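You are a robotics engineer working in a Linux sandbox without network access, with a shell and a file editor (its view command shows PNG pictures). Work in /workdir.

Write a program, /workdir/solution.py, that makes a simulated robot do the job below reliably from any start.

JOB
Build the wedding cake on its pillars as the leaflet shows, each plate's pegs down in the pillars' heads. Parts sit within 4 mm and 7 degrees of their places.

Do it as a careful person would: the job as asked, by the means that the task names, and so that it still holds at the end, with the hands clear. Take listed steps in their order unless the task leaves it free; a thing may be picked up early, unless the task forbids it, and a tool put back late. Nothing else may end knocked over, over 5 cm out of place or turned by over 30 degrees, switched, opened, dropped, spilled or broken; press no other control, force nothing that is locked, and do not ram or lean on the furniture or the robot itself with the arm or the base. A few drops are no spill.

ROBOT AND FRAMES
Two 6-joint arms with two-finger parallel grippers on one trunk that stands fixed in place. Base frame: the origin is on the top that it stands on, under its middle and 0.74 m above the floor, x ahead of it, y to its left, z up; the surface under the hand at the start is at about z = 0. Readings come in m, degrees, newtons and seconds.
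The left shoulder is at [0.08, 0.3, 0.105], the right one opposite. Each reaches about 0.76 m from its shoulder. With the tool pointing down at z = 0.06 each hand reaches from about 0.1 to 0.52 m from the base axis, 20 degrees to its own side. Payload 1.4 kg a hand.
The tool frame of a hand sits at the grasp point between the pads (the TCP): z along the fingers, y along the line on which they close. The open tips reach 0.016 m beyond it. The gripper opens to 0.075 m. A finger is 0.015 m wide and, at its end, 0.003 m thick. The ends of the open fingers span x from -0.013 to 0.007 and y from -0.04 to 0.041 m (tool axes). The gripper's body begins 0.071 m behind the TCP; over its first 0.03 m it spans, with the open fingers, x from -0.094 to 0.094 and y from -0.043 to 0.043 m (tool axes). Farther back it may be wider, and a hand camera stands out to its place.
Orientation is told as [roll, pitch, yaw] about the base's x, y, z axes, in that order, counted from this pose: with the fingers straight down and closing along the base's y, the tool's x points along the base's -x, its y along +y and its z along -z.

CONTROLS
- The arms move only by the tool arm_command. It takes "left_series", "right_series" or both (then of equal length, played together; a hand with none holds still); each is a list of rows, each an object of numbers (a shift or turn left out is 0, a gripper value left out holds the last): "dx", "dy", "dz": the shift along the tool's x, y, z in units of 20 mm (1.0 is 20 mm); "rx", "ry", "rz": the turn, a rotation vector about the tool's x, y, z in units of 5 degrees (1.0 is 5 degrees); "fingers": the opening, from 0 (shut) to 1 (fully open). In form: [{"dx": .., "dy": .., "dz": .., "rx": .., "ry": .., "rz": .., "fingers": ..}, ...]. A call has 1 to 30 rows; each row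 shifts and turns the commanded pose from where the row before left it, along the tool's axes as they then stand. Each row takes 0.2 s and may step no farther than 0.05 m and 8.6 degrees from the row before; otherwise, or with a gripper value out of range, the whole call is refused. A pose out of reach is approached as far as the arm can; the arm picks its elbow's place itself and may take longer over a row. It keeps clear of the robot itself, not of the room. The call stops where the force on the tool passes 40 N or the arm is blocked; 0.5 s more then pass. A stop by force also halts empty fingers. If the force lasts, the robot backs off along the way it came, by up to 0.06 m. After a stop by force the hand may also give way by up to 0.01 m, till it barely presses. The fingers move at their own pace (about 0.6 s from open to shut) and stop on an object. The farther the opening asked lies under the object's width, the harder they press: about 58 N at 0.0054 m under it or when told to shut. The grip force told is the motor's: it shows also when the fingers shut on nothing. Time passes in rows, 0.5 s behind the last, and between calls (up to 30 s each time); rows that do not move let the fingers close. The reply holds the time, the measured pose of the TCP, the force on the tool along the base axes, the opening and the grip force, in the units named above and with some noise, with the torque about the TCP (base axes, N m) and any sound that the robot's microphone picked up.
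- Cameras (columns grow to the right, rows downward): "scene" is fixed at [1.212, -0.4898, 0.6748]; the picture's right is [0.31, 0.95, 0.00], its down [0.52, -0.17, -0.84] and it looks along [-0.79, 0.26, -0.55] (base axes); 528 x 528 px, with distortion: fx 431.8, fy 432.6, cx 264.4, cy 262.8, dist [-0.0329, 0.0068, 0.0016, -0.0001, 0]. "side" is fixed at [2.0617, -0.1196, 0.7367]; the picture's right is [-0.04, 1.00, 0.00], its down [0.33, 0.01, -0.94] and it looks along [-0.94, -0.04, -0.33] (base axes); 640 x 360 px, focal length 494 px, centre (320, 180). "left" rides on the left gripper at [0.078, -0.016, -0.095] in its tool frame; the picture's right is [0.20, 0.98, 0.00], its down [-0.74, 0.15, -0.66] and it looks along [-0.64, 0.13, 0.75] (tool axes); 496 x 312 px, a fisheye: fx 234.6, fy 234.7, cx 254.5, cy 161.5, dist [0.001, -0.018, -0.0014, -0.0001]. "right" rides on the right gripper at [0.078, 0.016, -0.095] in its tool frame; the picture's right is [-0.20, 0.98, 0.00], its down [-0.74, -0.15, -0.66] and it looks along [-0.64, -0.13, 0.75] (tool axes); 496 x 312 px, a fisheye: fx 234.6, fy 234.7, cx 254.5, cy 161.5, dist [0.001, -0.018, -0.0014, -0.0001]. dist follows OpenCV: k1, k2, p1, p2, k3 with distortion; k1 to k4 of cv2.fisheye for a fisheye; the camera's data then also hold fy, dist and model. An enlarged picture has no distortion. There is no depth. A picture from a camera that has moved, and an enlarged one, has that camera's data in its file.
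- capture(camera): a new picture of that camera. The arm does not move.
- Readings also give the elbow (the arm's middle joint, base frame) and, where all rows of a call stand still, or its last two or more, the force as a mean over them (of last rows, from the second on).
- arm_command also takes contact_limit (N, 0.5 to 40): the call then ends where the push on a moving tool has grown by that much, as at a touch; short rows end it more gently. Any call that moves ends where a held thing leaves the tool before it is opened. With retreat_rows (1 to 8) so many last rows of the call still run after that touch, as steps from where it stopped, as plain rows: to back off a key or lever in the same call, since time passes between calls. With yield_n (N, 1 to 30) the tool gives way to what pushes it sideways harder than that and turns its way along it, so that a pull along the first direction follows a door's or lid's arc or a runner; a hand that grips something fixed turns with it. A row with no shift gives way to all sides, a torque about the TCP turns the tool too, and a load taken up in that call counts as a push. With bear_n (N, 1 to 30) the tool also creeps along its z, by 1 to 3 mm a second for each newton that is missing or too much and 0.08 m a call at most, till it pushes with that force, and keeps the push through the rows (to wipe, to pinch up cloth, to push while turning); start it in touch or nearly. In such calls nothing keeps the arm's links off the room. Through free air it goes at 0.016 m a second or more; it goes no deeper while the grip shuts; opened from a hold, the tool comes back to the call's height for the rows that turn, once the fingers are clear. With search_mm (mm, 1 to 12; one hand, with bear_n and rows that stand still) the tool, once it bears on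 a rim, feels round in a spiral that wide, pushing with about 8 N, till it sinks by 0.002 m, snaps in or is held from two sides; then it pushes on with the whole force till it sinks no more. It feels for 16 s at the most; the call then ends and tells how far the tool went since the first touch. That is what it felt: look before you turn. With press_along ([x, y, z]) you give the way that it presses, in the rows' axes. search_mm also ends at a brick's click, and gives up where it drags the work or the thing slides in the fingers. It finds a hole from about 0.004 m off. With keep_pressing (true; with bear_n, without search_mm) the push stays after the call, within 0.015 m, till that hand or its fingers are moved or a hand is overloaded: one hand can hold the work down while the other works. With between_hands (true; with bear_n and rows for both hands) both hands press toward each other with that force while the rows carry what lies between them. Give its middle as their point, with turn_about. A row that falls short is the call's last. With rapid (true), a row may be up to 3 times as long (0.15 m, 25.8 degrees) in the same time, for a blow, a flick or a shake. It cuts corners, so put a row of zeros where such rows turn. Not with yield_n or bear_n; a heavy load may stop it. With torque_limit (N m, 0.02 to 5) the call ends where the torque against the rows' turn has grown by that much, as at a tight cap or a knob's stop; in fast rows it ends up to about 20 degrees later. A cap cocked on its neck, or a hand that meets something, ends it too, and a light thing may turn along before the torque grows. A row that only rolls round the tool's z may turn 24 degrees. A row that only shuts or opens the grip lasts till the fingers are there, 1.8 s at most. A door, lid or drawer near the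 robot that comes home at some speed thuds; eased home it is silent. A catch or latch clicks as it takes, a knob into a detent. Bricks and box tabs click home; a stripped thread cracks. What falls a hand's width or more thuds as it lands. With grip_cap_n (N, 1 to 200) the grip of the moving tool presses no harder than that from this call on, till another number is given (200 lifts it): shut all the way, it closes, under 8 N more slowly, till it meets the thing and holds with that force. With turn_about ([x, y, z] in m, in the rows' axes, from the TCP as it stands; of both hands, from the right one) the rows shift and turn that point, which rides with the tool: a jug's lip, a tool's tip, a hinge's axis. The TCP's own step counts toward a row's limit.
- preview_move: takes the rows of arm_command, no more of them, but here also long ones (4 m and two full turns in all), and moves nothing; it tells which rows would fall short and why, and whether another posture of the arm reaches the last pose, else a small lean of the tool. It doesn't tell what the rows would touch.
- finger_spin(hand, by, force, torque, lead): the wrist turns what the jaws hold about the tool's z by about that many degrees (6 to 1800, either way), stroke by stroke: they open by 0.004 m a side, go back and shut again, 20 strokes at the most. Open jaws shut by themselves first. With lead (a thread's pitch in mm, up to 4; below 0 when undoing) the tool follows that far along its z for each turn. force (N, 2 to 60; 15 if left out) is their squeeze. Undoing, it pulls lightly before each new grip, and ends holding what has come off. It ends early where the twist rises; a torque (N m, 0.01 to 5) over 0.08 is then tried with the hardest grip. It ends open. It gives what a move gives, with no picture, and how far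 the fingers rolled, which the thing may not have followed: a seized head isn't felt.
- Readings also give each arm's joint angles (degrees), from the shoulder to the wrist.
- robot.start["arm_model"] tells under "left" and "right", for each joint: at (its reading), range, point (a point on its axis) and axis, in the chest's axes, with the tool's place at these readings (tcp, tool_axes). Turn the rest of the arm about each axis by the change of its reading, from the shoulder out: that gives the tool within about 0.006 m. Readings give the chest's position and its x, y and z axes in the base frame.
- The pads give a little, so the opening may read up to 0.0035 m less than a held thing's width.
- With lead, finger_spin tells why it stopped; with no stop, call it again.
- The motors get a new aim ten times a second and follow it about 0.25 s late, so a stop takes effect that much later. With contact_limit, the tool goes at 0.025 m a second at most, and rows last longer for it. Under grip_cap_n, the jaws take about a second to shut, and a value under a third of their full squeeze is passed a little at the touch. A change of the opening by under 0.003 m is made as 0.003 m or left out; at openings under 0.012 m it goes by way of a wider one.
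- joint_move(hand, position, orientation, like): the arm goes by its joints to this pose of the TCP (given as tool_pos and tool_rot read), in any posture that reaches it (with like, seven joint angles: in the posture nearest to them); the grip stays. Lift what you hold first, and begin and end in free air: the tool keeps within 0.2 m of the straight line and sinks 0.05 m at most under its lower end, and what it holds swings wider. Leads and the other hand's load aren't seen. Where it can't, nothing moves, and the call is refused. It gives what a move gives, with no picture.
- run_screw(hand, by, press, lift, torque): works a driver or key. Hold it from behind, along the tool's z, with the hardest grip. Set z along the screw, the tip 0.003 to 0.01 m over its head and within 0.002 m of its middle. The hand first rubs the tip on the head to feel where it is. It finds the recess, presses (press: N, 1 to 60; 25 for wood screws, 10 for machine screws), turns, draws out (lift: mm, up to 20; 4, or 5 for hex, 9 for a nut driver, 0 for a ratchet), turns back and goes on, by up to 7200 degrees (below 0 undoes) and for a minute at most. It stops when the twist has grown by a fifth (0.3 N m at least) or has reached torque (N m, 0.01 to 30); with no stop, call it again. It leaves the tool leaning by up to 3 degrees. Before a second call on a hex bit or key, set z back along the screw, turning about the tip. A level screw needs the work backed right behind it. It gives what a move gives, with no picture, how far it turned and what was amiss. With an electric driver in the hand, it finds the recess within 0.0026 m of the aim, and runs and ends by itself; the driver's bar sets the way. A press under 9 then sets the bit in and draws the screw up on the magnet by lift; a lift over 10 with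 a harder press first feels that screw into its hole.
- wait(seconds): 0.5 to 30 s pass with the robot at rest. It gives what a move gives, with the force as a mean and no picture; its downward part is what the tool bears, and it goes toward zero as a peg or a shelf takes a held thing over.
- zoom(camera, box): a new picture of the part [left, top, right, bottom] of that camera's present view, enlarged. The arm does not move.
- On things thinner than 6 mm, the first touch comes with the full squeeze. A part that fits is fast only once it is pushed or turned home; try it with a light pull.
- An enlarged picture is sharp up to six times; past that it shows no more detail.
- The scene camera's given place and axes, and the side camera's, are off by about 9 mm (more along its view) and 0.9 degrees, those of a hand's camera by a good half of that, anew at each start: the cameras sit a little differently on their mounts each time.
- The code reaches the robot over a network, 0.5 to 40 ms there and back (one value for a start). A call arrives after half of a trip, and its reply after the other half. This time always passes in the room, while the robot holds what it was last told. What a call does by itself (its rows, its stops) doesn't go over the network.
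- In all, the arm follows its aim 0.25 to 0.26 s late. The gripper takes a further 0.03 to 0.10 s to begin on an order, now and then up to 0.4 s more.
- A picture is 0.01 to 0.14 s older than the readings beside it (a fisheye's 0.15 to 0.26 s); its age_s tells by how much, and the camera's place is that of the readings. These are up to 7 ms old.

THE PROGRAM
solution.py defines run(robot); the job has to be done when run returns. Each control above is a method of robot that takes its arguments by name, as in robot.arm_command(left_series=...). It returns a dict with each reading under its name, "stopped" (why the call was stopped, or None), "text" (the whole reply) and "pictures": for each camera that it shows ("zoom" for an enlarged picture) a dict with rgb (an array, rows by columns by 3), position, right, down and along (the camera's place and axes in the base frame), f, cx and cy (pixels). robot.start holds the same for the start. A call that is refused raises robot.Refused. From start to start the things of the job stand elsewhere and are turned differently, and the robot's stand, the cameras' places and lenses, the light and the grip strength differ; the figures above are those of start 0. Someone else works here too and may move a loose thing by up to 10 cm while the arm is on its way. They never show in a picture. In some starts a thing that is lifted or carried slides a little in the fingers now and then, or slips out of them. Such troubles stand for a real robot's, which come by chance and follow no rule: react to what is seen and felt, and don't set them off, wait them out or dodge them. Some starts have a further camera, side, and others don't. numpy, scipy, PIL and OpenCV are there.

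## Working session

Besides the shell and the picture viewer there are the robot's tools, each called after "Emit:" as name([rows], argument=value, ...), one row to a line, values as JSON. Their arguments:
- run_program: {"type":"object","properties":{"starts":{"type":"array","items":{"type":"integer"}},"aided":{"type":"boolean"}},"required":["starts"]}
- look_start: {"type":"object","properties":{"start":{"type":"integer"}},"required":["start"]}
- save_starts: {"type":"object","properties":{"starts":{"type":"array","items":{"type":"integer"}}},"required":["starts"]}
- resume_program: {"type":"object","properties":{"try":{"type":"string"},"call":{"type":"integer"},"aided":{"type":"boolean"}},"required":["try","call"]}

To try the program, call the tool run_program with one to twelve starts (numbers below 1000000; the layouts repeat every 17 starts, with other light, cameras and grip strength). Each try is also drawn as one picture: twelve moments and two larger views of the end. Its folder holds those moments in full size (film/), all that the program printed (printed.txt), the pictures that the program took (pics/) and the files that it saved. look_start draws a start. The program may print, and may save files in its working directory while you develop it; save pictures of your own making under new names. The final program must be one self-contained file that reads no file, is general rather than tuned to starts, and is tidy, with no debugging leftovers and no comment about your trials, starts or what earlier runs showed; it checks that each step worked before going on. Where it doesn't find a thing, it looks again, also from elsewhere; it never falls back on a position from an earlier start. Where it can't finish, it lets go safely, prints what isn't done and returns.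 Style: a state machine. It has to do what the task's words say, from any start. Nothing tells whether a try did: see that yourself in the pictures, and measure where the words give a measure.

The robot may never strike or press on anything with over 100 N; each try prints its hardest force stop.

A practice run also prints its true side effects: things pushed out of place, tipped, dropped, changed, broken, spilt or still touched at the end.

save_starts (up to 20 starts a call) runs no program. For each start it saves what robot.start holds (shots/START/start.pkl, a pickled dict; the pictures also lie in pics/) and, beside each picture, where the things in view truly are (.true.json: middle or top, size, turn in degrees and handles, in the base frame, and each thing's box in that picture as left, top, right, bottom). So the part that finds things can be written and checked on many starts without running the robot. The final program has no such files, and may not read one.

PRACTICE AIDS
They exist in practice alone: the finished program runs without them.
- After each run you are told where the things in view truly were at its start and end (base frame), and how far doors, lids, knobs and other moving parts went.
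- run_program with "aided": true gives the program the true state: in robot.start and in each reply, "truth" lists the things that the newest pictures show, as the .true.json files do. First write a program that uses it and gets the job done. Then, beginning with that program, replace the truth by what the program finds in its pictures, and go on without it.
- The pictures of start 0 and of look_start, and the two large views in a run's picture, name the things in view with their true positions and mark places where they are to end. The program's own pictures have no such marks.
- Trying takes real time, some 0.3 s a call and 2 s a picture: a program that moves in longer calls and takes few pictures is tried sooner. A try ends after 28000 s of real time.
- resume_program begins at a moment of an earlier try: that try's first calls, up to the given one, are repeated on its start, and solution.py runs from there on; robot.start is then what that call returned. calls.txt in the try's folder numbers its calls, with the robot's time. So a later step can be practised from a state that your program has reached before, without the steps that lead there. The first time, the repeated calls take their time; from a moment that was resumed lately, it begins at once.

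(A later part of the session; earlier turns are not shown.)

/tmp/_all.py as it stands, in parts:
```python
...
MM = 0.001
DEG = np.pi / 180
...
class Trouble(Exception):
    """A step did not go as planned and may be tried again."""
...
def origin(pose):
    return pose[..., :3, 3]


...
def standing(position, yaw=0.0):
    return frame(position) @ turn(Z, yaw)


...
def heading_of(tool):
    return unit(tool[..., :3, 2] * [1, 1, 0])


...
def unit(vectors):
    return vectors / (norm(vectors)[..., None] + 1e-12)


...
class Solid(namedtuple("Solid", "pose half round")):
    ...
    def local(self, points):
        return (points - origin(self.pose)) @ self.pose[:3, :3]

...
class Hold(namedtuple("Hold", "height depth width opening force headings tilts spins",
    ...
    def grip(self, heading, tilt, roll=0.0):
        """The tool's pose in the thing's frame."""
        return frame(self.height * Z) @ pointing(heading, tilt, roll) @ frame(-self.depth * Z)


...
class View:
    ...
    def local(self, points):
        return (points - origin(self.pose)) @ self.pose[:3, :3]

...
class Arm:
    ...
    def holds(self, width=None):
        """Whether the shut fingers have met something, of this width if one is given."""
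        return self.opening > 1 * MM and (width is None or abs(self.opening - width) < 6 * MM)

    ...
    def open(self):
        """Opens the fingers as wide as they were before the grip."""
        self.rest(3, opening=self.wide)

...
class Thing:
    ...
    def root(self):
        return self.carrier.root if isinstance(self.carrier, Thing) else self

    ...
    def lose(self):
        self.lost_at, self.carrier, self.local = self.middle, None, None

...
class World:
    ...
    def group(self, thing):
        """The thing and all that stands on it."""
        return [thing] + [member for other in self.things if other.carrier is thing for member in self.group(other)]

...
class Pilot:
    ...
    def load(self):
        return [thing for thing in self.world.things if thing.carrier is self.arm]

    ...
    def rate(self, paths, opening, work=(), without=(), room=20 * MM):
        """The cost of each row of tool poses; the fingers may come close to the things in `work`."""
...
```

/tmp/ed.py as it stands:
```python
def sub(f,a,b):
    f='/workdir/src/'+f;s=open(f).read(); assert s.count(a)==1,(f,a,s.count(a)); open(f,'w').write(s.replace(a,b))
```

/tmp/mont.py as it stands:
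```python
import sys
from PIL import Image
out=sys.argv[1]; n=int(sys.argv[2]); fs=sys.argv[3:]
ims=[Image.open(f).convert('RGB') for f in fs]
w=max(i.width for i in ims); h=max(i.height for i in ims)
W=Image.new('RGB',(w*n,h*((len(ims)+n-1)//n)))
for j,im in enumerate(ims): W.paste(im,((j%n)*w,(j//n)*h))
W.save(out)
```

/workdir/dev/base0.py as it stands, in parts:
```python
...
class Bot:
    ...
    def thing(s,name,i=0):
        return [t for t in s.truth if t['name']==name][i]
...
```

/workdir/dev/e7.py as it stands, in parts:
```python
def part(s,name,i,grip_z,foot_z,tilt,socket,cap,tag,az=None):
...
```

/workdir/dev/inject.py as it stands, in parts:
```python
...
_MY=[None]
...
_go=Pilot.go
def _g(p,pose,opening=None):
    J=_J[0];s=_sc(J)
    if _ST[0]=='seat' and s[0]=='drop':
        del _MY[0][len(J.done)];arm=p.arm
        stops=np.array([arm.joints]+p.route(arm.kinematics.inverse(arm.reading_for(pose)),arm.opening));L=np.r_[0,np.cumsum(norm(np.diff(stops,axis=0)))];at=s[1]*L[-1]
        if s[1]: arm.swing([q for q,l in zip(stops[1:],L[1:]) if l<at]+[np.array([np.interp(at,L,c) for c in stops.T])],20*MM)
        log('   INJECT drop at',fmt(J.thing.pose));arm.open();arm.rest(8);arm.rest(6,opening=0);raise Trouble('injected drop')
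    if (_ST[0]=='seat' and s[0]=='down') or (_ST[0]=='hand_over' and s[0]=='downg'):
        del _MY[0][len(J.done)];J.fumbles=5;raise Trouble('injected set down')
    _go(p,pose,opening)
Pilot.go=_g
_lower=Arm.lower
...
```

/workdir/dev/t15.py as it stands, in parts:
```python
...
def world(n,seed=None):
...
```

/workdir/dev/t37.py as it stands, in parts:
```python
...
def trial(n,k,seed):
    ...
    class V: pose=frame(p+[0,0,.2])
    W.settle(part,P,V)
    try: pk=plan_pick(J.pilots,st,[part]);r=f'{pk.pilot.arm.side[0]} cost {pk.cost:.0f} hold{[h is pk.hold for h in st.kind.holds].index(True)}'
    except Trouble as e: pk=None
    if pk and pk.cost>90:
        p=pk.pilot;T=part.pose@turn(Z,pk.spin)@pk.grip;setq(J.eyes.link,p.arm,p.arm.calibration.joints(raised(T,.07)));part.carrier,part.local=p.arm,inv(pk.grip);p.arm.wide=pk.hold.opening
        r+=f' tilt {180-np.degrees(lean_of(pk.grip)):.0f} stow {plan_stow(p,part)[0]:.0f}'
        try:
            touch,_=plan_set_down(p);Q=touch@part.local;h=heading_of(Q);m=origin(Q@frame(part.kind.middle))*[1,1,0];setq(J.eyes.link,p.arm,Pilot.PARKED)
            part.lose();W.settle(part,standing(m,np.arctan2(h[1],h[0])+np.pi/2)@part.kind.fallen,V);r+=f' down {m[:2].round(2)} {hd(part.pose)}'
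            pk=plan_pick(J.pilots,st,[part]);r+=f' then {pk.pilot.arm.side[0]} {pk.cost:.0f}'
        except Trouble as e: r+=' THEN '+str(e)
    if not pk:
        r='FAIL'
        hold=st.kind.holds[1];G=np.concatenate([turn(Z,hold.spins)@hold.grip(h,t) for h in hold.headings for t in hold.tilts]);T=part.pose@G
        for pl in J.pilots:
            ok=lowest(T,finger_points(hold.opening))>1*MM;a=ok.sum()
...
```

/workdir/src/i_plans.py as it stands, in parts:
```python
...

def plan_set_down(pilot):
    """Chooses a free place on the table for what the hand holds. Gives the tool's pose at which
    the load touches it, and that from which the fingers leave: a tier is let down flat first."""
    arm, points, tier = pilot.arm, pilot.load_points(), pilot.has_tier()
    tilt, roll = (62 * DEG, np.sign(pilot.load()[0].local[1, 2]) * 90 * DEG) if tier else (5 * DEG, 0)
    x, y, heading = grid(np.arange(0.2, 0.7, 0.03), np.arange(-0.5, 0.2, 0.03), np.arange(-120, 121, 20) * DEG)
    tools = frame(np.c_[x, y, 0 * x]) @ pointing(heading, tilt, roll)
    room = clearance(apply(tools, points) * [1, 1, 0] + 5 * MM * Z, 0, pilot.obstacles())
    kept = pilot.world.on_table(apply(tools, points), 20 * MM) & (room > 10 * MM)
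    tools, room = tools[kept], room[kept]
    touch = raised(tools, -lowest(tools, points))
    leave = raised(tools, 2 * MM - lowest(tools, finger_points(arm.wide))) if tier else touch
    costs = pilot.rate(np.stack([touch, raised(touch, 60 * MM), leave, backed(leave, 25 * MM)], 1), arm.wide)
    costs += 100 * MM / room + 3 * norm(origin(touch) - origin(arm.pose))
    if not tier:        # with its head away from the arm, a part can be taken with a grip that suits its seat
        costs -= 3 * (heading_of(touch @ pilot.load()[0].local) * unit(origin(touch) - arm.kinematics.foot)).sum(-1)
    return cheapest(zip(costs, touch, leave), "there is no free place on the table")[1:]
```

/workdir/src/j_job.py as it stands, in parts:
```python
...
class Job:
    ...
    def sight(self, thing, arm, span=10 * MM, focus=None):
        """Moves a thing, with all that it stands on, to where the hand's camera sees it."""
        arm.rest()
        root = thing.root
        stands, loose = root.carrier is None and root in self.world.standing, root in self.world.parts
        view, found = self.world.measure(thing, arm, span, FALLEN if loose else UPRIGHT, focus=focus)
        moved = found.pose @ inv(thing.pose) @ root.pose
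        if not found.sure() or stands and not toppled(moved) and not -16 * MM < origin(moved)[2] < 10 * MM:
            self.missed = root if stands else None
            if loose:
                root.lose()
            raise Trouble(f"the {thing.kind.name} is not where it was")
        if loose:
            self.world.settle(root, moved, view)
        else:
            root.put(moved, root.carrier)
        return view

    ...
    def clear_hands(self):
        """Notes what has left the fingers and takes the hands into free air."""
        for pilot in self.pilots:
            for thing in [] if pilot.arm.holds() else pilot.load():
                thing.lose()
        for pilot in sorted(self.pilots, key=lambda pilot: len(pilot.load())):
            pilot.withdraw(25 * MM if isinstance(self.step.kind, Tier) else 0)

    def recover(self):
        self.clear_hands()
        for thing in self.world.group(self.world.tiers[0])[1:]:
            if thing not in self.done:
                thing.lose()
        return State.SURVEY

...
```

```bash
cd /workdir; python3 - <<'E'
exec(open('/tmp/ed.py').read())
sub('i_plans.py','''    if not tier:        # with its head away from the arm, a part can be taken with a grip that suits its seat
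        costs -= 3 * (heading_of(touch @ pilot.load()[0].local) * unit(origin(touch) - arm.kinematics.foot)).sum(-1)
''','''    if not tier:        # a part should fall where it can be taken with a grip that suits its seat
        placed, hold = touch @ thing.local, thing.kind.holds[1]
        head = heading_of(placed)
        lying = standing(origin(placed) * [1, 1, 0], np.arctan2(head[:, 0], -head[:, 1])) @ thing.kind.fallen
        costs += np.minimum(pilot.rate((lying @ hold.grip(-np.pi / 2, 70 * DEG))[:, None], hold.opening, room=50 * MM), 20)
''')
sub('i_plans.py','''def plan_set_down(pilot):''','''def plan_set_down(pilot, thing):''')
sub('i_plans.py','''np.sign(pilot.load()[0].local[1, 2])''','''np.sign(thing.local[1, 2])''')
sub('j_job.py','plan_set_down(pilot)','plan_set_down(pilot, thing)')
E
cd dev; sed -i 's/plan_set_down(p)/plan_set_down(p,part)/' t37.py; (python3 t37.py 9  > /tmp/a.txt &) ; python3 t37.py 2 > /tmp/b.txt; sleep 15; cat /tmp/a.txt /tmp/b.txt | grep -v FAIL | cut -c1-140
```

```text
2 heart topper [ 0.21 -0.11] lv 0 yaw -40.0 gap 43 r cost 102 hold1 tilt 120 stow inf down [ 0.22 -0.02] 160.0 then r -16
5 heart topper [ 0.27 -0.08] lv 0 yaw -64.0 gap 21 l cost 103 hold1 tilt 135 stow inf down [ 0.36 -0.01] 40.0 then l -11
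10 heart topper [0.31 0.03] lv 0 yaw -29.0 gap 0 l cost 105 hold1 tilt 105 stow inf down [0.36 0.02] 40.0 then l -13
11 heart topper [ 0.27 -0.03] lv 0 yaw -58.0 gap 19 l cost 102 hold1 tilt 120 stow inf down [0.36 0.02] 40.0 then l -12
12 heart topper [ 0.24 -0.02] lv 0 yaw -28.0 gap 13 l cost 104 hold1 tilt 135 stow inf down [0.36 0.04] 20.0 then r 102
13 heart topper [0.13 0.12] lv 0 yaw -139.0 gap 31 l cost 102 hold1 tilt 105 stow inf down [ 0.22 -0.09] -120.0 then r -9
2 tall pillar [ 0.26 -0.07] lv 0 yaw 30.0 gap 5 r cost 107 hold2 tilt 85 stow inf down [ 0.23 -0.29] -40.0 then r -16
3 tall pillar [ 0.27 -0.05] lv 0 yaw 93.0 gap 2 r cost 102 hold2 tilt 90 stow inf down [ 0.2  -0.26] 120.0 then r -16
6 tall pillar [ 0.27 -0.04] lv 0 yaw -87.0 gap 1 l cost 102 hold2 tilt 105 stow inf down [0.35 0.01] 40.0 then l -14
7 tall pillar [0.22 0.09] lv 0.031 yaw 130.0 gap 1 r cost 111 hold2 tilt 105 stow inf down [ 0.2  -0.26] 120.0 then r -16
8 tall pillar [ 0.4  -0.27] lv 0.072 yaw 40.0 gap 1 r cost 109 hold2 tilt 105 stow inf down [ 0.23 -0.32] -40.0 then r -16
10 tall pillar [0.14 0.07] lv 0 yaw -36.0 gap 11 r cost 104 hold2 tilt 90 stow inf down [ 0.2  -0.26] -60.0 then r -16
11 tall pillar [0.3  0.15] lv 0 yaw 123.0 gap 8 l cost 107 hold1 tilt 75 stow inf down [0.38 0.02] -160.0 then r -15
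12 tall pillar [ 0.37 -0.14] lv 0.072 yaw 53.0 gap 1 r cost 106 hold1 tilt 105 stow inf down [ 0.2  -0.27] -40.0 then r -16
13 tall pillar [ 0.46 -0.13] lv 0.072 yaw 89.0 gap 1 r cost 106 hold1 tilt 120 stow inf down [ 0.24 -0.31] 120.0 then r -16
14 tall pillar [ 0.45 -0.12] lv 0.072 yaw 149.0 gap 1 r cost 110 hold2 tilt 75 stow inf down [ 0.2  -0.23] 120.0 then r -16
```

```bash
cd /workdir; python3 - <<'E'
exec(open('/tmp/ed.py').read())
sub('j_job.py','''            if loose:
                root.lose()
            raise''','''            raise''')
sub('j_job.py','''    def recover(self):
        self.clear_hands()
        for thing in self.world.group(self.world.tiers[0])[1:]:
''','''    def recover(self):
        """Clears the hands and gives up the places of things that may have been disturbed."""
        self.clear_hands()
        loose = [part for part in self.world.parts if part.carrier is None and not part.lost]
        for thing in self.world.group(self.world.tiers[0])[1:] + loose:
''')
s=open('dev/inject.py').read()
import re
s=re.sub(r"_SC=\{.*\}\n","_SC={2:{0:('drop',.5),9:('drop',.5)},4:{2:('drop',.5),8:('miss',)},8:{8:('lift',.10),9:('stow',)},9:{0:('drop',1),9:('drop',1)},10:{0:('drop',0),5:('drop',0),8:('miss',)},11:{0:('down',),2:('drop',1),5:('stow',),9:('down',)},13:{4:('lift',.06),8:('drop',0)}}\n",s,1)
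s=s.replace("""    _go(p,pose,opening)
""","""    if _ST[0]=='seat' and s[0]=='stow':
        del _MY[0][len(J.done)];J.fumbles=3;raise Trouble('injected stow')
    _go(p,pose,opening)
""")
open('dev/inject.py','w').write(s)
E
cd dev; Q=h python3 t15.py 3; python3 t15.py 5 8; cd ..; dev/mk.sh trace inject
```

```text
3 5s h0:r55/8 spin-15 yaw-130 T:l85/3 -25 T:l75/2 -25
5 47s r0:r30/3 t0:r30/3 t0:r30/3 t0:l40/3 | mid e25/5.9 gap8 seat 2.7 k120 s0:r40/3 s0:r40/3 s0:r40/3 NUDGE top 7.8 0.07 h-15.0 | top e30/5.5 gap17 seat 2.5 k120 h0:r55/7 spin-20 yaw-130 T:r75/3 -25 T:l85/2 -25
8 52s r0:l50/3 t0:r30/3 t0:r30/3 t0:l40/3 | mid e30/5.0 gap17 seat 2.1 k0 s0:r40/3 s0:r40/3 s0:r40/3 NUDGE top 6.9 0.04 h-15.0 | top e30/5.0 gap16 seat 2.5 k120 h0:r55/8 spin-20 yaw-130 T:l85/3 -25 T:l85/2 -25
<stdin>:16: DeprecationWarning: 'count' is passed as positional argument
```

Emit:
run_program(starts=[70,72,59,77,78,79,64], aided=true)

```text
start 70: the program ran to its end; ended at 485 s after 409 calls; force stops 0; side effects: none; picture: runs/022_start70/film.png
truly, at the start (base frame, m): bottom cake tier middle [0.383, -0.16, 0.036], turned 138.0 degrees; middle cake tier middle [0.63, -0.297, 0.034], turned 134.0 degrees; top cake tier middle [0.473, -0.422, 0.031], turned 110.0 degrees; tall cake pillar middle [0.3, 0.046, 0.048], turned -29.0 degrees; tall cake pillar middle [0.247, 0.075, 0.048], turned -29.0 degrees; tall cake pillar middle [0.195, 0.105, 0.048], turned -29.0 degrees; short cake pillar middle [0.329, 0.099, 0.04], turned -29.0 degrees; short cake pillar middle [0.277, 0.128, 0.04], turned -29.0 degrees; short cake pillar middle [0.224, 0.157, 0.04], turned -29.0 degrees; rose posy middle [0.146, -0.155, 0.04], turned -46.0 degrees; heart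 topper middle [0.084, -0.09, 0.048], turned 134.0 degrees; pillar block middle [0.262, 0.102, 0.016], turned 151.0 degrees; leaflet middle [0.294, -0.558, 0.133], turned 144.0 degrees; trimmings block middle [0.115, -0.123, 0.016], turned 134.0 degrees
truly, at the end (base frame, m): bottom cake tier middle [0.383, -0.16, 0.036], turned 138.0 degrees; middle cake tier middle [0.63, -0.297, 0.034], turned 134.0 degrees; top cake tier middle [0.473, -0.422, 0.031], turned 110.0 degrees; tall cake pillar middle [0.3, 0.046, 0.048], turned -29.0 degrees; tall cake pillar middle [0.247, 0.075, 0.048], turned -29.0 degrees; tall cake pillar middle [0.195, 0.105, 0.048], turned -29.0 degrees; short cake pillar middle [0.329, 0.099, 0.04], turned -29.0 degrees; short cake pillar middle [0.277, 0.128, 0.04], turned -29.0 degrees; short cake pillar middle [0.224, 0.157, 0.04], turned -29.0 degrees; rose posy middle [0.188, -0.239, 0.031], turned -2.0 degrees; heart topper middle [0.084, -0.09, 0.048], turned 134.0 degrees; leaflet middle [0.294, -0.558, 0.133], turned 144.0 degrees; pillar block middle [0.262, 0.102, 0.016], turned 151.0 degrees
Trouble in SEAT: injected drop.
The rose posy is not to be found.
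Not done: rose posy, tall pillar, tall pillar, tall pillar, middle tier, short pillar, short pillar, short pillar, top tier, heart topper.

start 72: the program ran to its end; ended at 1318 s after 1139 calls; force stops 0; side effects: none; picture: runs/022_start72/film.png
truly, at the start (base frame, m): bottom cake tier middle [0.404, -0.15, 0.036], turned 146.0 degrees; middle cake tier middle [0.646, -0.333, 0.034], turned 135.0 degrees; top cake tier middle [0.476, -0.414, 0.031], turned 136.0 degrees; tall cake pillar middle [0.258, 0.009, 0.048], turned -53.0 degrees; tall cake pillar middle [0.222, 0.057, 0.048], turned -53.0 degrees; tall cake pillar middle [0.185, 0.105, 0.048], turned -53.0 degrees; short cake pillar middle [0.306, 0.046, 0.04], turned -53.0 degrees; short cake pillar middle [0.269, 0.093, 0.04], turned -53.0 degrees; short cake pillar middle [0.233, 0.141, 0.04], turned -53.0 degrees; rose posy middle [0.193, -0.081, 0.04], turned -29.0 degrees; heart topper middle [0.114, -0.037, 0.048], turned 151.0 degrees; leaflet middle [0.292, -0.536, 0.133], turned 121.0 degrees; pillar block middle [0.245, 0.075, 0.016], turned 127.0 degrees; trimmings block middle [0.154, -0.059, 0.016], turned 151.0 degrees
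truly, at the end (base frame, m): bottom cake tier middle [0.404, -0.15, 0.036], turned 146.0 degrees; middle cake tier middle [0.403, -0.15, 0.15], turned 145.0 degrees; top cake tier middle [0.402, -0.151, 0.242], turned 26.0 degrees; tall cake pillar middle [0.373, -0.196, 0.089], turned -96.0 degrees; tall cake pillar middle [0.459, -0.154, 0.089], turned 90.0 degrees; tall cake pillar middle [0.379, -0.101, 0.089], turned -63.0 degrees; short cake pillar middle [0.388, -0.119, 0.192], turned -85.0 degrees; short cake pillar middle [0.437, -0.153, 0.192], turned -96.0 degrees; short cake pillar middle [0.383, -0.178, 0.192], turned -97.0 degrees; rose posy middle [0.404, -0.15, 0.081], turned -9.0 degrees; heart topper middle [0.403, -0.151, 0.289], turned -33.0 degrees; leaflet middle [0.292, -0.536, 0.133], turned 121.0 degrees
Trouble in SEAT: injected drop.
Trouble in PINCH: the right arm stopped: stopped in row 22 (right hand): the held thing left the tool; the commanded pose is now the measured one.
Trouble in CHECK: the top tier does not sit in its place.
The cake is built.

start 59: the program ran to its end; ended at 1005 s after 895 calls; force stops 0; side effects: none; picture: runs/022_start59/film.png
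truly, at the start (base frame, m): bottom cake tier middle [0.378, -0.184, 0.036], turned 133.0 degrees; middle cake tier middle [0.66, -0.328, 0.034], turned 143.0 degrees; top cake tier middle [0.452, -0.443, 0.031], turned 146.0 degrees; tall cake pillar middle [0.315, 0.025, 0.048], turned -35.0 degrees; tall cake pillar middle [0.266, 0.06, 0.048], turned -35.0 degrees; tall cake pillar middle [0.217, 0.094, 0.048], turned -35.0 degrees; short cake pillar middle [0.35, 0.074, 0.04], turned -35.0 degrees; short cake pillar middle [0.301, 0.109, 0.04], turned -35.0 degrees; short cake pillar middle [0.252, 0.143, 0.04], turned -35.0 degrees; rose posy middle [0.162, -0.153, 0.04], turned -27.0 degrees; heart topper middle [0.082, -0.112, 0.048], turned 153.0 degrees; pillar block middle [0.283, 0.084, 0.016], turned 145.0 degrees; trimmings block middle [0.122, -0.133, 0.016], turned 153.0 degrees; leaflet middle [0.315, -0.64, 0.133], turned 139.0 degrees
truly, at the end (base frame, m): bottom cake tier middle [0.378, -0.184, 0.036], turned 133.0 degrees; middle cake tier middle [0.378, -0.184, 0.15], turned 132.0 degrees; top cake tier middle [0.377, -0.183, 0.242], turned 12.0 degrees; tall cake pillar middle [0.431, -0.2, 0.089], turned -77.0 degrees; tall cake pillar middle [0.366, -0.131, 0.089], turned -37.0 degrees; tall cake pillar middle [0.338, -0.222, 0.089], turned -88.0 degrees; short cake pillar middle [0.411, -0.194, 0.192], turned -78.0 degrees; short cake pillar middle [0.371, -0.15, 0.192], turned -69.0 degrees; short cake pillar middle [0.353, -0.206, 0.192], turned -89.0 degrees; rose posy middle [0.378, -0.184, 0.081], turned 13.0 degrees; heart topper middle [0.377, -0.184, 0.289], turned -48.0 degrees
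Trouble in PINCH: injected drop.
Trouble in SEAT: injected stow.
The cake is built.

start 77: the program ran to its end; ended at 1161 s after 1011 calls; force stops 0; side effects: none; picture: runs/022_start77/film.png
truly, at the start (base frame, m): bottom cake tier middle [0.412, -0.123, 0.036], turned 131.0 degrees; middle cake tier middle [0.602, -0.278, 0.034], turned 139.0 degrees; top cake tier middle [0.446, -0.407, 0.031], turned 114.0 degrees; tall cake pillar middle [0.258, 0.038, 0.048], turned -58.0 degrees; tall cake pillar middle [0.226, 0.088, 0.048], turned -58.0 degrees; tall cake pillar middle [0.194, 0.139, 0.048], turned -58.0 degrees; short cake pillar middle [0.308, 0.07, 0.04], turned -58.0 degrees; short cake pillar middle [0.276, 0.12, 0.04], turned -58.0 degrees; short cake pillar middle [0.244, 0.171, 0.04], turned -58.0 degrees; rose posy middle [0.222, -0.193, 0.04], turned -49.0 degrees; heart topper middle [0.162, -0.125, 0.048], turned 131.0 degrees; pillar block middle [0.251, 0.104, 0.016], turned 122.0 degrees; trimmings block middle [0.192, -0.159, 0.016], turned 131.0 degrees; leaflet middle [0.336, -0.629, 0.133], turned 121.0 degrees
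truly, at the end (base frame, m): bottom cake tier middle [0.412, -0.123, 0.036], turned 131.0 degrees; middle cake tier middle [0.413, -0.122, 0.15], turned 132.0 degrees; top cake tier middle [0.413, -0.12, 0.242], turned -109.0 degrees; tall cake pillar middle [0.401, -0.07, 0.089], turned -87.0 degrees; tall cake pillar middle [0.464, -0.14, 0.089], turned -91.0 degrees; tall cake pillar middle [0.371, -0.16, 0.089], turned -108.0 degrees; short cake pillar middle [0.445, -0.132, 0.192], turned -90.0 degrees; short cake pillar middle [0.387, -0.144, 0.192], turned -90.0 degrees; short cake pillar middle [0.406, -0.088, 0.192], turned -92.0 degrees; rose posy middle [0.412, -0.123, 0.081], turned -19.0 degrees; heart topper middle [0.273, -0.202, 0.014], turned 124.0 degrees; trimmings block middle [0.188, -0.161, 0.016], turned 128.0 degrees; pillar block middle [0.251, 0.104, 0.016], turned 122.0 degrees
Trouble in SEAT: injected drop.
Trouble in SEAT: injected drop.
The heart topper is not to be found.
Not done: heart topper.

start 78: the program ran to its end; ended at 1020 s after 889 calls; force stops 0; side effects: none; picture: runs/022_start78/film.png
truly, at the start (base frame, m): bottom cake tier middle [0.379, -0.162, 0.036], turned 133.0 degrees; middle cake tier middle [0.635, -0.338, 0.034], turned 138.0 degrees; top cake tier middle [0.467, -0.43, 0.031], turned 136.0 degrees; tall cake pillar middle [0.248, 0.036, 0.048], turned -62.0 degrees; tall cake pillar middle [0.22, 0.089, 0.048], turned -62.0 degrees; tall cake pillar middle [0.192, 0.142, 0.048], turned -62.0 degrees; short cake pillar middle [0.301, 0.064, 0.04], turned -62.0 degrees; short cake pillar middle [0.273, 0.117, 0.04], turned -62.0 degrees; short cake pillar middle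 [0.245, 0.17, 0.04], turned -62.0 degrees; rose posy middle [0.193, -0.078, 0.04], turned -60.0 degrees; heart topper middle [0.148, 0.0, 0.048], turned 120.0 degrees; pillar block middle [0.246, 0.103, 0.016], turned 118.0 degrees; leaflet middle [0.39, -0.628, 0.133], turned 133.0 degrees; trimmings block middle [0.171, -0.039, 0.016], turned 120.0 degrees
truly, at the end (base frame, m): bottom cake tier middle [0.379, -0.162, 0.036], turned 133.0 degrees; middle cake tier middle [0.38, -0.162, 0.15], turned 133.0 degrees; top cake tier middle [0.378, -0.163, 0.242], turned -107.0 degrees; tall cake pillar middle [0.339, -0.199, 0.089], turned -97.0 degrees; tall cake pillar middle [0.432, -0.178, 0.089], turned -117.0 degrees; tall cake pillar middle [0.366, -0.108, 0.089], turned -79.0 degrees; short cake pillar middle [0.412, -0.172, 0.192], turned -95.0 degrees; short cake pillar middle [0.371, -0.129, 0.192], turned -103.0 degrees; short cake pillar middle [0.354, -0.186, 0.192], turned -102.0 degrees; rose posy middle [0.379, -0.163, 0.081], turned -100.0 degrees; heart topper middle [0.379, -0.163, 0.289], turned -47.0 degrees
Trouble in SEAT: injected drop.
Trouble in SEAT: injected drop.
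The cake is built.

start 79: the program ran to its end; ended at 1484 s after 1294 calls; force stops 0; side effects: none; picture: runs/022_start79/film.png
truly, at the start (base frame, m): bottom cake tier middle [0.406, -0.145, 0.036], turned 133.0 degrees; middle cake tier middle [0.609, -0.298, 0.034], turned 136.0 degrees; top cake tier middle [0.505, -0.431, 0.031], turned 131.0 degrees; tall cake pillar middle [0.27, 0.036, 0.048], turned -47.0 degrees; tall cake pillar middle [0.229, 0.08, 0.048], turned -47.0 degrees; tall cake pillar middle [0.187, 0.124, 0.048], turned -47.0 degrees; short cake pillar middle [0.313, 0.077, 0.04], turned -47.0 degrees; short cake pillar middle [0.272, 0.121, 0.04], turned -47.0 degrees; short cake pillar middle [0.231, 0.165, 0.04], turned -47.0 degrees; rose posy middle [0.166, -0.062, 0.04], turned -71.0 degrees; heart topper middle [0.136, 0.023, 0.048], turned 109.0 degrees; pillar block middle [0.25, 0.101, 0.016], turned 133.0 degrees; leaflet middle [0.305, -0.57, 0.133], turned 148.0 degrees; trimmings block middle [0.151, -0.019, 0.016], turned 109.0 degrees
truly, at the end (base frame, m): bottom cake tier middle [0.406, -0.145, 0.036], turned 133.0 degrees; middle cake tier middle [0.407, -0.144, 0.15], turned 133.0 degrees; top cake tier middle [0.406, -0.143, 0.242], turned -107.0 degrees; tall cake pillar middle [0.394, -0.092, 0.089], turned -68.0 degrees; tall cake pillar middle [0.366, -0.183, 0.089], turned -88.0 degrees; tall cake pillar middle [0.458, -0.161, 0.089], turned -96.0 degrees; short cake pillar middle [0.382, -0.167, 0.192], turned -78.0 degrees; short cake pillar middle [0.439, -0.154, 0.192], turned -86.0 degrees; short cake pillar middle [0.399, -0.111, 0.192], turned -107.0 degrees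; rose posy middle [0.406, -0.145, 0.081], turned -112.0 degrees; heart topper middle [0.144, -0.304, 0.009], turned -98.0 degrees; leaflet middle [0.305, -0.57, 0.133], turned 148.0 degrees; pillar block middle [0.25, 0.101, 0.016], turned 133.0 degrees
Trouble in SEAT: injected set down.
Trouble in SEAT: injected drop.
Trouble in SEAT: injected stow.
Trouble in SEAT: injected set down.
Trouble in CHECK: the heart topper does not sit in its place.
Trouble in PICK: no grip on the heart topper can be reached.
The heart topper is not to be found.
Not done: heart topper.

start 64: the program ran to its end; ended at 964 s after 864 calls; force stops 0; side effects: none; picture: runs/022_start64/film.png
truly, at the start (base frame, m): bottom cake tier middle [0.382, -0.122, 0.036], turned 134.0 degrees; middle cake tier middle [0.58, -0.257, 0.034], turned 139.0 degrees; top cake tier middle [0.426, -0.36, 0.031], turned 136.0 degrees; tall cake pillar middle [0.29, 0.031, 0.048], turned -40.0 degrees; tall cake pillar middle [0.244, 0.069, 0.048], turned -40.0 degrees; tall cake pillar middle [0.198, 0.108, 0.048], turned -40.0 degrees; short cake pillar middle [0.328, 0.077, 0.04], turned -40.0 degrees; short cake pillar middle [0.282, 0.115, 0.04], turned -40.0 degrees; short cake pillar middle [0.236, 0.154, 0.04], turned -40.0 degrees; rose posy middle [0.178, -0.05, 0.04], turned -78.0 degrees; heart topper middle [0.159, 0.038, 0.048], turned 102.0 degrees; pillar block middle [0.263, 0.092, 0.016], turned 140.0 degrees; leaflet middle [0.386, -0.644, 0.133], turned 151.0 degrees; trimmings block middle [0.169, -0.006, 0.016], turned 102.0 degrees
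truly, at the end (base frame, m): bottom cake tier middle [0.382, -0.122, 0.036], turned 134.0 degrees; middle cake tier middle [0.384, -0.123, 0.15], turned 134.0 degrees; top cake tier middle [0.383, -0.123, 0.242], turned -106.0 degrees; tall cake pillar middle [0.435, -0.138, 0.089], turned -77.0 degrees; tall cake pillar middle [0.369, -0.069, 0.089], turned -56.0 degrees; tall cake pillar middle [0.343, -0.161, 0.089], turned -87.0 degrees; short cake pillar middle [0.359, -0.147, 0.192], turned -77.0 degrees; short cake pillar middle [0.416, -0.132, 0.192], turned -86.0 degrees; short cake pillar middle [0.375, -0.09, 0.192], turned -64.0 degrees; rose posy middle [0.382, -0.122, 0.081], turned -106.0 degrees; heart topper middle [0.384, -0.123, 0.289], turned -46.0 degrees
Trouble in PINCH: injected drop.
Trouble in SEAT: injected drop.
The cake is built.
```

```bash
cd /workdir/runs; grep -E "HUNT|hunt merit|== seek|TROUBLE|INJECT" 022_start70/log.txt | cut -c1-150 | head -40; python3 /tmp/mont.py /tmp/m.png 4 $(ls 022_start70/*HUNT*.jpg | head -8)
```

```text
   INJECT drop at [ 217.  -195.2  157.2] yaw -76.1 lean 0.69
!! TROUBLE seat injected drop
== seek 0 t 162.3 cpu 41
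    043_HUNT_right [ 0.218 -0.196  0.009] [([0.188, -0.239, 0.031], -2.0, 180)]
    hunt merit 0.52 [ 202.7 -268.6   11.9] yaw -157.3 lean 55.67
    048_HUNT_right [ 0.218 -0.196  0.009] [([0.188, -0.239, 0.031], -2.0, 180)]
    hunt merit 0.3 [ 215.1 -261.9    7.4] yaw -93.0 lean 65.38
    053_HUNT_left [ 0.218 -0.196  0.009] [([0.188, -0.239, 0.031], -2.0, 180)]
    hunt merit 0.33 [ 198.  -284.3    8.4] yaw -106.7 lean 68.38
    058_HUNT_left [ 0.218 -0.196  0.009] [([0.188, -0.239, 0.031], -2.0, 180)]
    hunt merit 0.38 [ 207.5 -292.5   10.2] yaw -107.2 lean 76.94
    063_HUNT_scene [ 0.218 -0.196  0.   ] [([0.188, -0.239, 0.031], -2.0, 180)]
    hunt merit 0.31 [ 164.5 -255.6   12. ] yaw -104.6 lean 70.89
    068_HUNT_scene [ 0.018 -0.196  0.   ] [([0.188, -0.239, 0.031], -2.0, 180)]
    hunt merit 0.21 [ 146.3 -262.9   14.2] yaw -79.0 lean 77.04
    073_HUNT_scene [ 0.218 -0.396  0.   ] [([0.188, -0.239, 0.031], -2.0, 180)]
    hunt merit 0.28 [ 184.  -272.4   13.7] yaw 119.0 lean 63.48
    078_HUNT_scene [0.218 0.004 0.   ] [([0.188, -0.239, 0.031], -2.0, 180)]
    hunt merit 0.05 [ 91.4 -93.1  31.1] yaw 45.0 lean 63.30
    083_HUNT_scene [ 0.418 -0.196  0.   ] [([0.188, -0.239, 0.031], -2.0, 180)]
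    hunt merit 0.25 [ 441.7 -184.7   71.6] yaw 138.9 lean 9.60
    090_HUNT_scene [ 0.018 -0.396  0.   ] [([0.188, -0.239, 0.031], -2.0, 180)]
    hunt merit 0.23 [ 121.5 -495.8   11.3] yaw -59.6 lean 65.21
    095_HUNT_scene [0.018 0.004 0.   ] [([0.188, -0.239, 0.031], -2.0, 180)]
    hunt merit 0.05 [ 94.9 -97.2  31.7] yaw 45.2 lean 63.06
    100_HUNT_scene [ 0.418 -0.396  0.   ] [([0.188, -0.239, 0.031], -2.0, 180)]
    hunt merit 0.16 [ 334.1 -518.9   81. ] yaw -56.2 lean 67.13
    105_HUNT_scene [0.418 0.004 0.   ] [([0.188, -0.239, 0.031], -2.0, 180)]
    hunt merit 0.12 [ 388.5 -100.    87.6] yaw -14.0 lean 57.07
    110_HUNT_right [ 0.218 -0.196  0.   ] [([0.188, -0.239, 0.031], -2.0, 180)]
    hunt merit 0.31 [ 195.5 -268.8    6.5] yaw 81.5 lean 63.73
    115_HUNT_right [ 0.218 -0.196  0.   ] [([0.188, -0.239, 0.031], -2.0, 180)]
    hunt merit 0.43 [ 184.  -243.7    9.8] yaw 50.5 lean 65.20
    120_HUNT_left [ 0.218 -0.196  0.   ] [([0.188, -0.239, 0.031], -2.0, 180)]
    hunt merit 0.38 [ 174.1 -313.5   14. ] yaw -149.9 lean 61.55
    125_HUNT_left [ 0.218 -0.196  0.   ] [([0.188, -0.239, 0.031], -2.0, 180)]
    hunt merit 0.31 [ 193.7 -290.6    9.1] yaw 38.3 lean 74.72
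    130_HUNT_right [ 0.018 -0.196  0.   ] [([0.188, -0.239, 0.031], -2.0, 180)]
    hunt merit 0.0 [-101.  -290.5   19.2] yaw 15.0 lean 64.00
    135_HUNT_right [ 0.018 -0.196  0.   ] [([0.188, -0.239, 0.031], -2.0, 180)]
```

View /tmp/m.png

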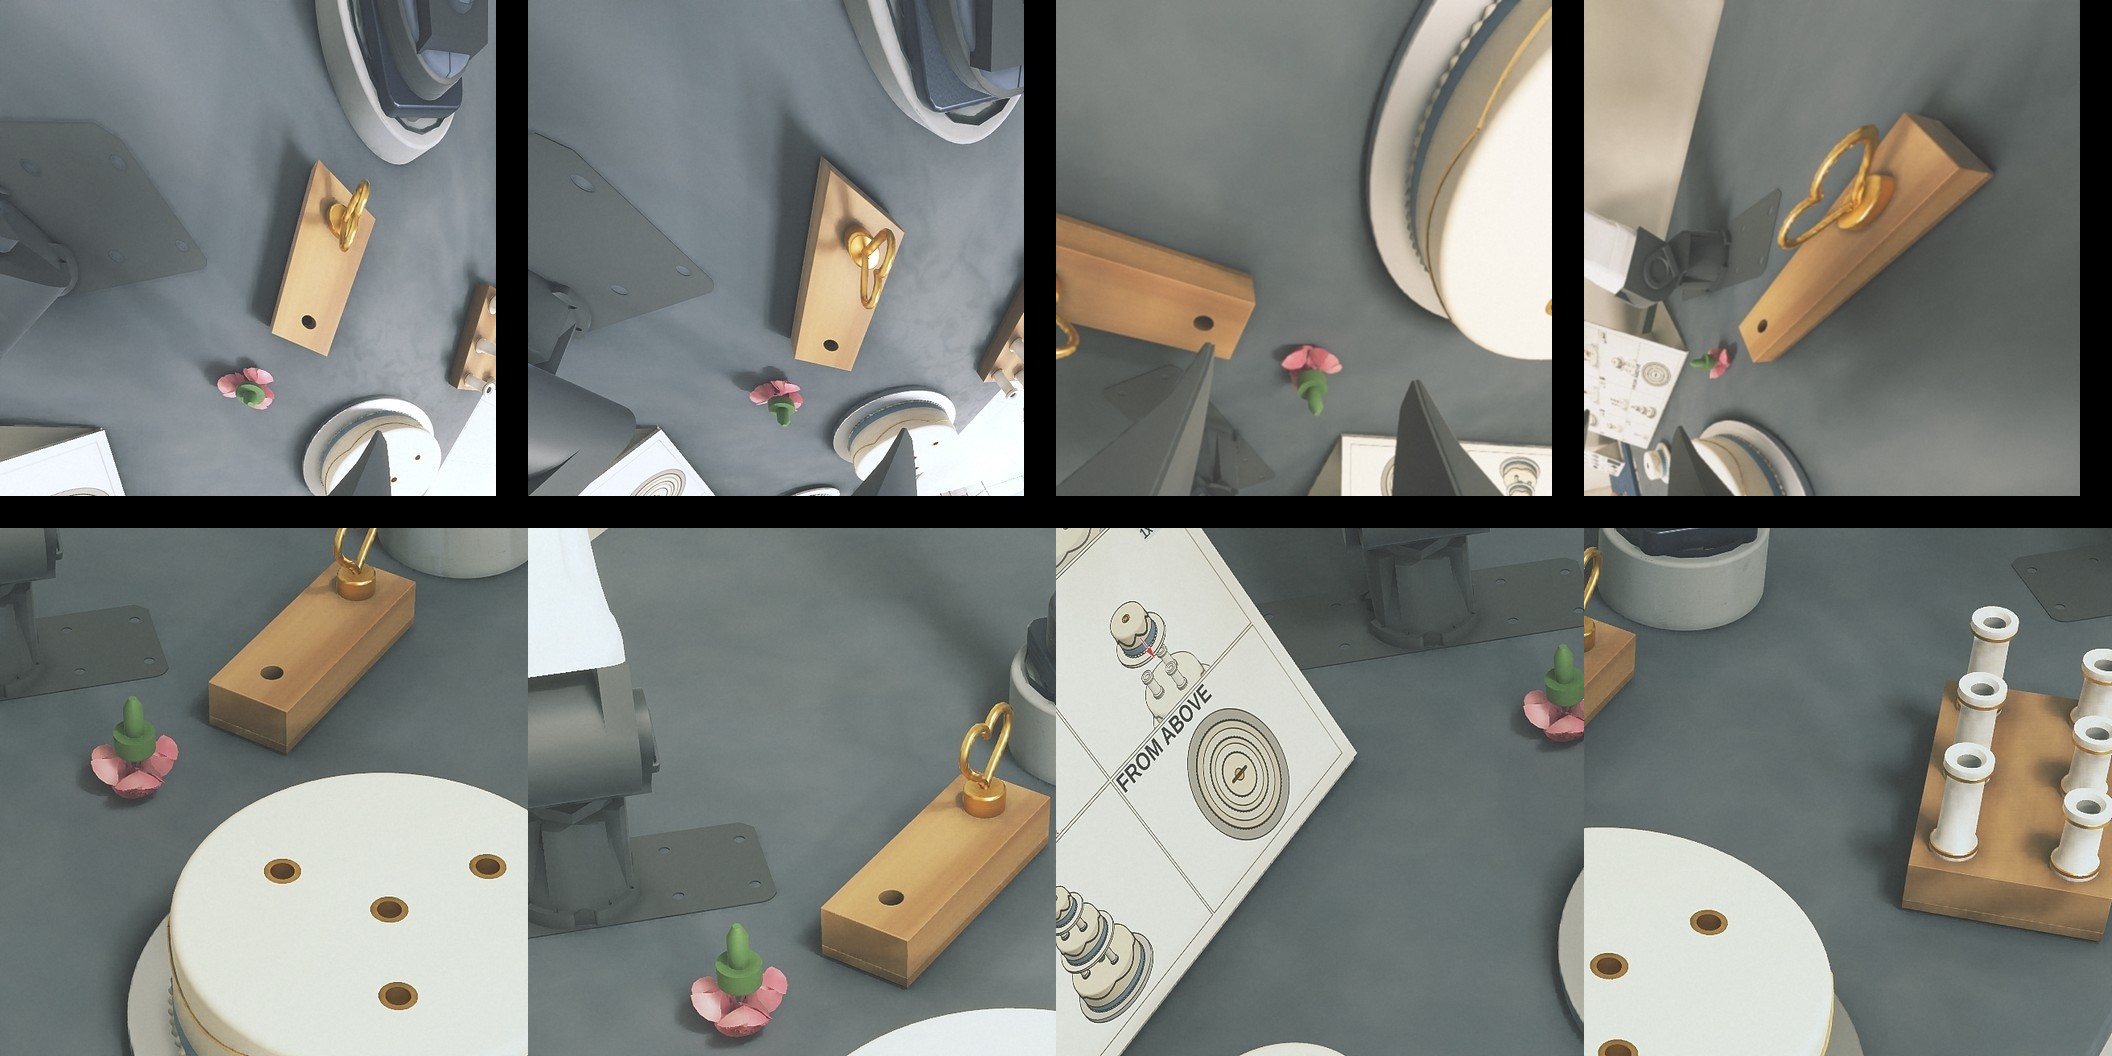

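```bash
cd /workdir/runs; grep -E "HUNT|hunt merit|TROUBLE|INJECT" 022_start77/log.txt | sed -n '/INJECT drop at.*33[0-9]\.[0-9]\]/,$p' | grep -v TROUBLE | paste - - | cut -c1-190 | head -30; grep -n -E "INJECT|TROUBLE|hunt merit|PICK|HUNT|## truth moved heart" 022_start79/log.txt | sed -n '/set down/,$p' | tail -n +12 | cut -c1-170 | head -48
```

```text
   INJECT drop at [ 421.8 -112.7  335.7] yaw 2.4 lean 0.24	    152_HUNT_right [ 0.421 -0.113  0.28 ] [([0.273, -0.202, 0.014], 124.0, 79)]
    hunt merit 0.39 [373.4 -44.5 150.1] yaw 31.0 lean 105.54	    158_HUNT_right [ 0.421 -0.113  0.28 ] [([0.273, -0.202, 0.014], 124.0, 79)]
    hunt merit 0.37 [ 400.1 -193.4  144.3] yaw 122.3 lean 102.81	    164_HUNT_left [ 0.421 -0.113  0.28 ] [([0.273, -0.202, 0.014], 124.0, 79)]
    hunt merit 0.21 [406.1 -73.  283.5] yaw -15.4 lean 104.83	    170_HUNT_left [ 0.421 -0.113  0.28 ] [([0.273, -0.202, 0.014], 124.0, 79)]
    hunt merit 0.2 [ 418.7 -114.   275.2] yaw 126.2 lean 7.13	    176_HUNT_scene [ 0.421 -0.113  0.   ] [([0.273, -0.202, 0.014], 124.0, 79)]
    hunt merit 0.27 [ 410.6 -215.6  145.5] yaw 169.2 lean 101.04	    182_HUNT_scene [ 0.221 -0.113  0.   ] [([0.273, -0.202, 0.014], 124.0, 79)]
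    hunt merit 0.31 [ 270.5 -192.6   11.9] yaw 168.3 lean 108.38	    187_HUNT_scene [ 0.421 -0.313  0.   ] [([0.273, -0.202, 0.014], 124.0, 79)]
    hunt merit 0.22 [ 339.4 -447.1   11.2] yaw -121.5 lean 96.53	    192_HUNT_scene [0.421 0.087 0.   ] [([0.273, -0.202, 0.014], 124.0, 79)]
    hunt merit 0.21 [470.9  65.7   9.1] yaw 45.1 lean 91.40	    197_HUNT_scene [ 0.621 -0.113  0.   ] [([0.273, -0.202, 0.014], 124.0, 79)]
    hunt merit 0.17 [621.8  -4.4   9.2] yaw 58.9 lean 105.34	    202_HUNT_scene [ 0.221 -0.313  0.   ] [([0.273, -0.202, 0.014], 124.0, 79)]
    hunt merit 0.23 [ 312.3 -207.1   22.6] yaw -93.0 lean 116.66	    207_HUNT_scene [0.221 0.087 0.   ] [([0.273, -0.202, 0.014], 124.0, 79)]
    hunt merit 0.16 [345.1  64.5  43. ] yaw -94.3 lean 112.40	    213_HUNT_scene [ 0.621 -0.313  0.   ] [([0.273, -0.202, 0.014], 124.0, 79)]
    hunt merit 0.2 [ 519.4 -184.3   21.4] yaw -67.9 lean 106.09	    218_HUNT_right [ 0.221 -0.113  0.   ] [([0.273, -0.202, 0.014], 124.0, 79)]
    hunt merit 0.51 [ 288.6 -183.    10.7] yaw -21.0 lean 103.67	    223_HUNT_right [ 0.221 -0.113  0.   ] [([0.273, -0.202, 0.014], 124.0, 79)]
    hunt merit 0.5 [ 287.7 -178.7   13.7] yaw -17.1 lean 98.37	    228_HUNT_left [ 0.221 -0.113  0.   ] [([0.273, -0.202, 0.014], 124.0, 79)]
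    hunt merit 0.27 [ 227.4 -156.5   49. ] yaw 29.9 lean 106.83	    233_HUNT_left [ 0.221 -0.113  0.   ] [([0.273, -0.202, 0.014], 124.0, 79)]
    hunt merit 0.4 [ 289.1 -180.9   13. ] yaw -11.6 lean 101.94	    238_HUNT_right [ 0.421 -0.313  0.   ] [([0.273, -0.202, 0.014], 124.0, 79)]
    hunt merit 0.26 [ 422.9 -234.9   13.4] yaw 98.7 lean 91.91	    243_HUNT_right [ 0.421 -0.313  0.   ] [([0.273, -0.202, 0.014], 124.0, 79)]
    hunt merit 0.25 [ 474.2 -215.4   14.3] yaw -69.0 lean 93.06	    248_HUNT_right [0.421 0.087 0.   ] [([0.273, -0.202, 0.014], 124.0, 79)]
    hunt merit 0.3 [392.9  -0.8  24.5] yaw -54.9 lean 92.33	    253_HUNT_right [0.421 0.087 0.   ] [([0.273, -0.202, 0.014], 124.0, 79)]
    hunt merit 0.23 [329.  188.2   9.3] yaw 67.8 lean 118.51	    258_HUNT_left [0.421 0.087 0.   ] [([0.273, -0.202, 0.014], 124.0, 79)]
    hunt merit 0.18 [464.9 -17.   23.6] yaw -130.9 lean 97.81	    263_HUNT_left [0.421 0.087 0.   ] [([0.273, -0.202, 0.014], 124.0, 79)]
    hunt merit 0.3 [426.2 -16.  145.8] yaw 18.4 lean 105.93	    268_HUNT_right [ 0.621 -0.113  0.   ] [([0.273, -0.202, 0.014], 124.0, 79)]
    hunt merit 0.21 [ 489.  -151.    87.5] yaw 111.9 lean 108.05	    273_HUNT_right [ 0.621 -0.113  0.   ] [([0.273, -0.202, 0.014], 124.0, 79)]
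    hunt merit 0.15 [549.4 -97.7  13.9] yaw 146.3 lean 119.09	    278_HUNT_left [ 0.621 -0.113  0.   ] [([0.273, -0.202, 0.014], 124.0, 79)]
    hunt merit 0.2 [511.2 -25.4  25.1] yaw -115.3 lean 75.55	    283_HUNT_left [ 0.621 -0.113  0.   ] [([0.273, -0.202, 0.014], 124.0, 79)]
    hunt merit 0.2 [ 700.4 -102.6   11.1] yaw 139.1 lean 86.66	    288_HUNT_right [ 0.221 -0.313  0.   ] [([0.273, -0.202, 0.014], 124.0, 79)]
    hunt merit 0.34 [ 290.2 -182.7    7.7] yaw -47.0 lean 91.19	    293_HUNT_right [ 0.221 -0.313  0.   ] [([0.273, -0.202, 0.014], 124.0, 79)]
    hunt merit 0.31 [ 290.7 -184.9    8.6] yaw -16.6 lean 105.00	    298_HUNT_left [ 0.221 -0.313  0.   ] [([0.273, -0.202, 0.014], 124.0, 79)]
    hunt merit 0.17 [ 192.9 -204.3   20.4] yaw 19.5 lean 114.36	    303_HUNT_left [ 0.221 -0.313  0.   ] [([0.273, -0.202, 0.014], 124.0, 79)]
349:    hunt merit 0.79 [ 447.1 -152.4   71.5] yaw 132.2 lean 0.30
355:    PICK right -26.7 hold (0.048, 0) spin 250.0 tilt 30.0 loose False
412:    PICK right 3.1 hold (0.048, 0) spin 280.0 tilt 30.0 loose False
609:    PICK right 3.1 hold (0.032, 0) spin 280.0 tilt 40.0 loose False
635:!! TROUBLE seat injected stow
679:    PICK right 3.1 hold (0.032, 0) spin 0.0 tilt 40.0 loose False
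740:    PICK right 3.1 hold (0.032, 0) spin 290.0 tilt 40.0 loose False
802:    PICK right 3.2 hold (0.032, 0) spin 310.0 tilt 40.0 loose False
971:    PICK right 7.6 hold (0.036000000000000004, 0) spin -20.0 tilt 55.0 loose False
996:!! TROUBLE seat injected set down
1013:   ## truth moved heart topper (array([ 0.261, -0.325,  0.029]), -39.0) -> [ 0.258 -0.331  0.015] 10.0 tilt 73 t 1014.9
1017:   ## truth moved heart topper (array([ 0.258, -0.33 ,  0.015]), 6.0) -> [ 0.248 -0.348  0.009] 40.0 tilt 102 t 1018.0
1027:    176_HUNT_right [ 0.248 -0.309  0.01 ] [([0.248, -0.348, 0.009], 40.0, 102)]
1032:    hunt merit 0.61 [ 221.6 -322.2   11.1] yaw 39.7 lean 100.93
1036:    181_HUNT_right [ 0.248 -0.309  0.01 ] [([0.248, -0.348, 0.009], 40.0, 102)]
1041:    hunt merit 0.71 [ 224.4 -325.5   12.5] yaw 40.1 lean 100.94
1047:    186_HUNT_left [ 0.248 -0.309  0.01 ] [([0.248, -0.348, 0.009], 40.0, 102)]
1049:    hunt merit 0.74 [ 221.6 -324.9   12.9] yaw 39.8 lean 101.10
1055:    PICK right -15.9 hold (0.006, 0.009000000000000001) spin 0.0 tilt 90.0 loose True
1107:   ## truth moved heart topper (array([ 0.405, -0.143,  0.289]), 132.0) -> [ 0.41  -0.14   0.338] 133.0 tilt 4 t 1103.0
1114:   ## truth moved heart topper (array([ 0.41 , -0.14 ,  0.338]), 133.0) -> [ 0.342 -0.299  0.425] 91.0 tilt 5 t 1106.5
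1117:   ## truth moved heart topper (array([ 0.342, -0.299,  0.425]), 91.0) -> [ 0.144 -0.304  0.009] -98.0 tilt 101 t 1109.5
1162:!! TROUBLE check the heart topper does not sit in its place
1172:    210_HUNT_right [ 0.394 -0.131  0.281] [([0.144, -0.304, 0.009], -98.0, 102)]
1178:    hunt merit 0.19 [ 387.2 -177.6  284.6] yaw -150.4 lean 112.11
1182:    216_HUNT_right [ 0.394 -0.131  0.281] [([0.144, -0.304, 0.009], -98.0, 102)]
1188:    hunt merit 0.28 [ 409.1 -247.3   17.6] yaw 117.6 lean 107.75
1194:    222_HUNT_left [ 0.394 -0.131  0.281] [([0.144, -0.304, 0.009], -98.0, 102)]
1200:    hunt merit 0.2 [390.3 -50.5 149.9] yaw 23.1 lean 106.35
1204:    228_HUNT_left [ 0.394 -0.131  0.281] [([0.144, -0.304, 0.009], -98.0, 102)]
1210:    hunt merit 0.27 [ 349.9 -177.   244.1] yaw 90.8 lean 83.05
1213:    234_HUNT_scene [ 0.394 -0.131  0.   ] [([0.144, -0.304, 0.009], -98.0, 102)]
1219:    hunt merit 0.17 [ 392.5 -223.6   86.4] yaw -128.6 lean 101.53
1220:    240_HUNT_scene [ 0.194 -0.131  0.   ] [([0.144, -0.304, 0.009], -98.0, 102)]
1225:    hunt merit 0.14 [187.3 -14.3  12.1] yaw 33.2 lean 102.17
1226:    245_HUNT_scene [ 0.394 -0.331  0.   ] [([0.144, -0.304, 0.009], -98.0, 102)]
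1231:    hunt merit 0.21 [ 363.1 -213.3   85. ] yaw 86.1 lean 111.07
1232:    250_HUNT_scene [0.394 0.069 0.   ] [([0.144, -0.304, 0.009], -98.0, 102)]
1237:    hunt merit 0.17 [412.  112.7  10.9] yaw 46.6 lean 101.70
1238:    255_HUNT_scene [ 0.594 -0.131  0.   ] [([0.144, -0.304, 0.009], -98.0, 102)]
1243:    hunt merit 0.12 [ 658.7 -139.7   14.6] yaw -150.6 lean 106.53
1244:    260_HUNT_scene [ 0.194 -0.331  0.   ] [([0.144, -0.304, 0.009], -98.0, 102)]
1249:    hunt merit 0.65 [ 111.3 -287.8   10.6] yaw 80.8 lean 102.71
1250:    265_HUNT_scene [0.194 0.069 0.   ] [([0.144, -0.304, 0.009], -98.0, 102)]
1256:    hunt merit 0.16 [217.4  88.3  32.4] yaw 157.7 lean 16.89
1257:    271_HUNT_scene [ 0.594 -0.331  0.   ] [([0.144, -0.304, 0.009], -98.0, 102)]
1262:    hunt merit 0.14 [ 481.  -234.1   13.2] yaw -38.0 lean 112.55
1266:    276_HUNT_right [ 0.194 -0.131  0.   ] [([0.144, -0.304, 0.009], -98.0, 102)]
```

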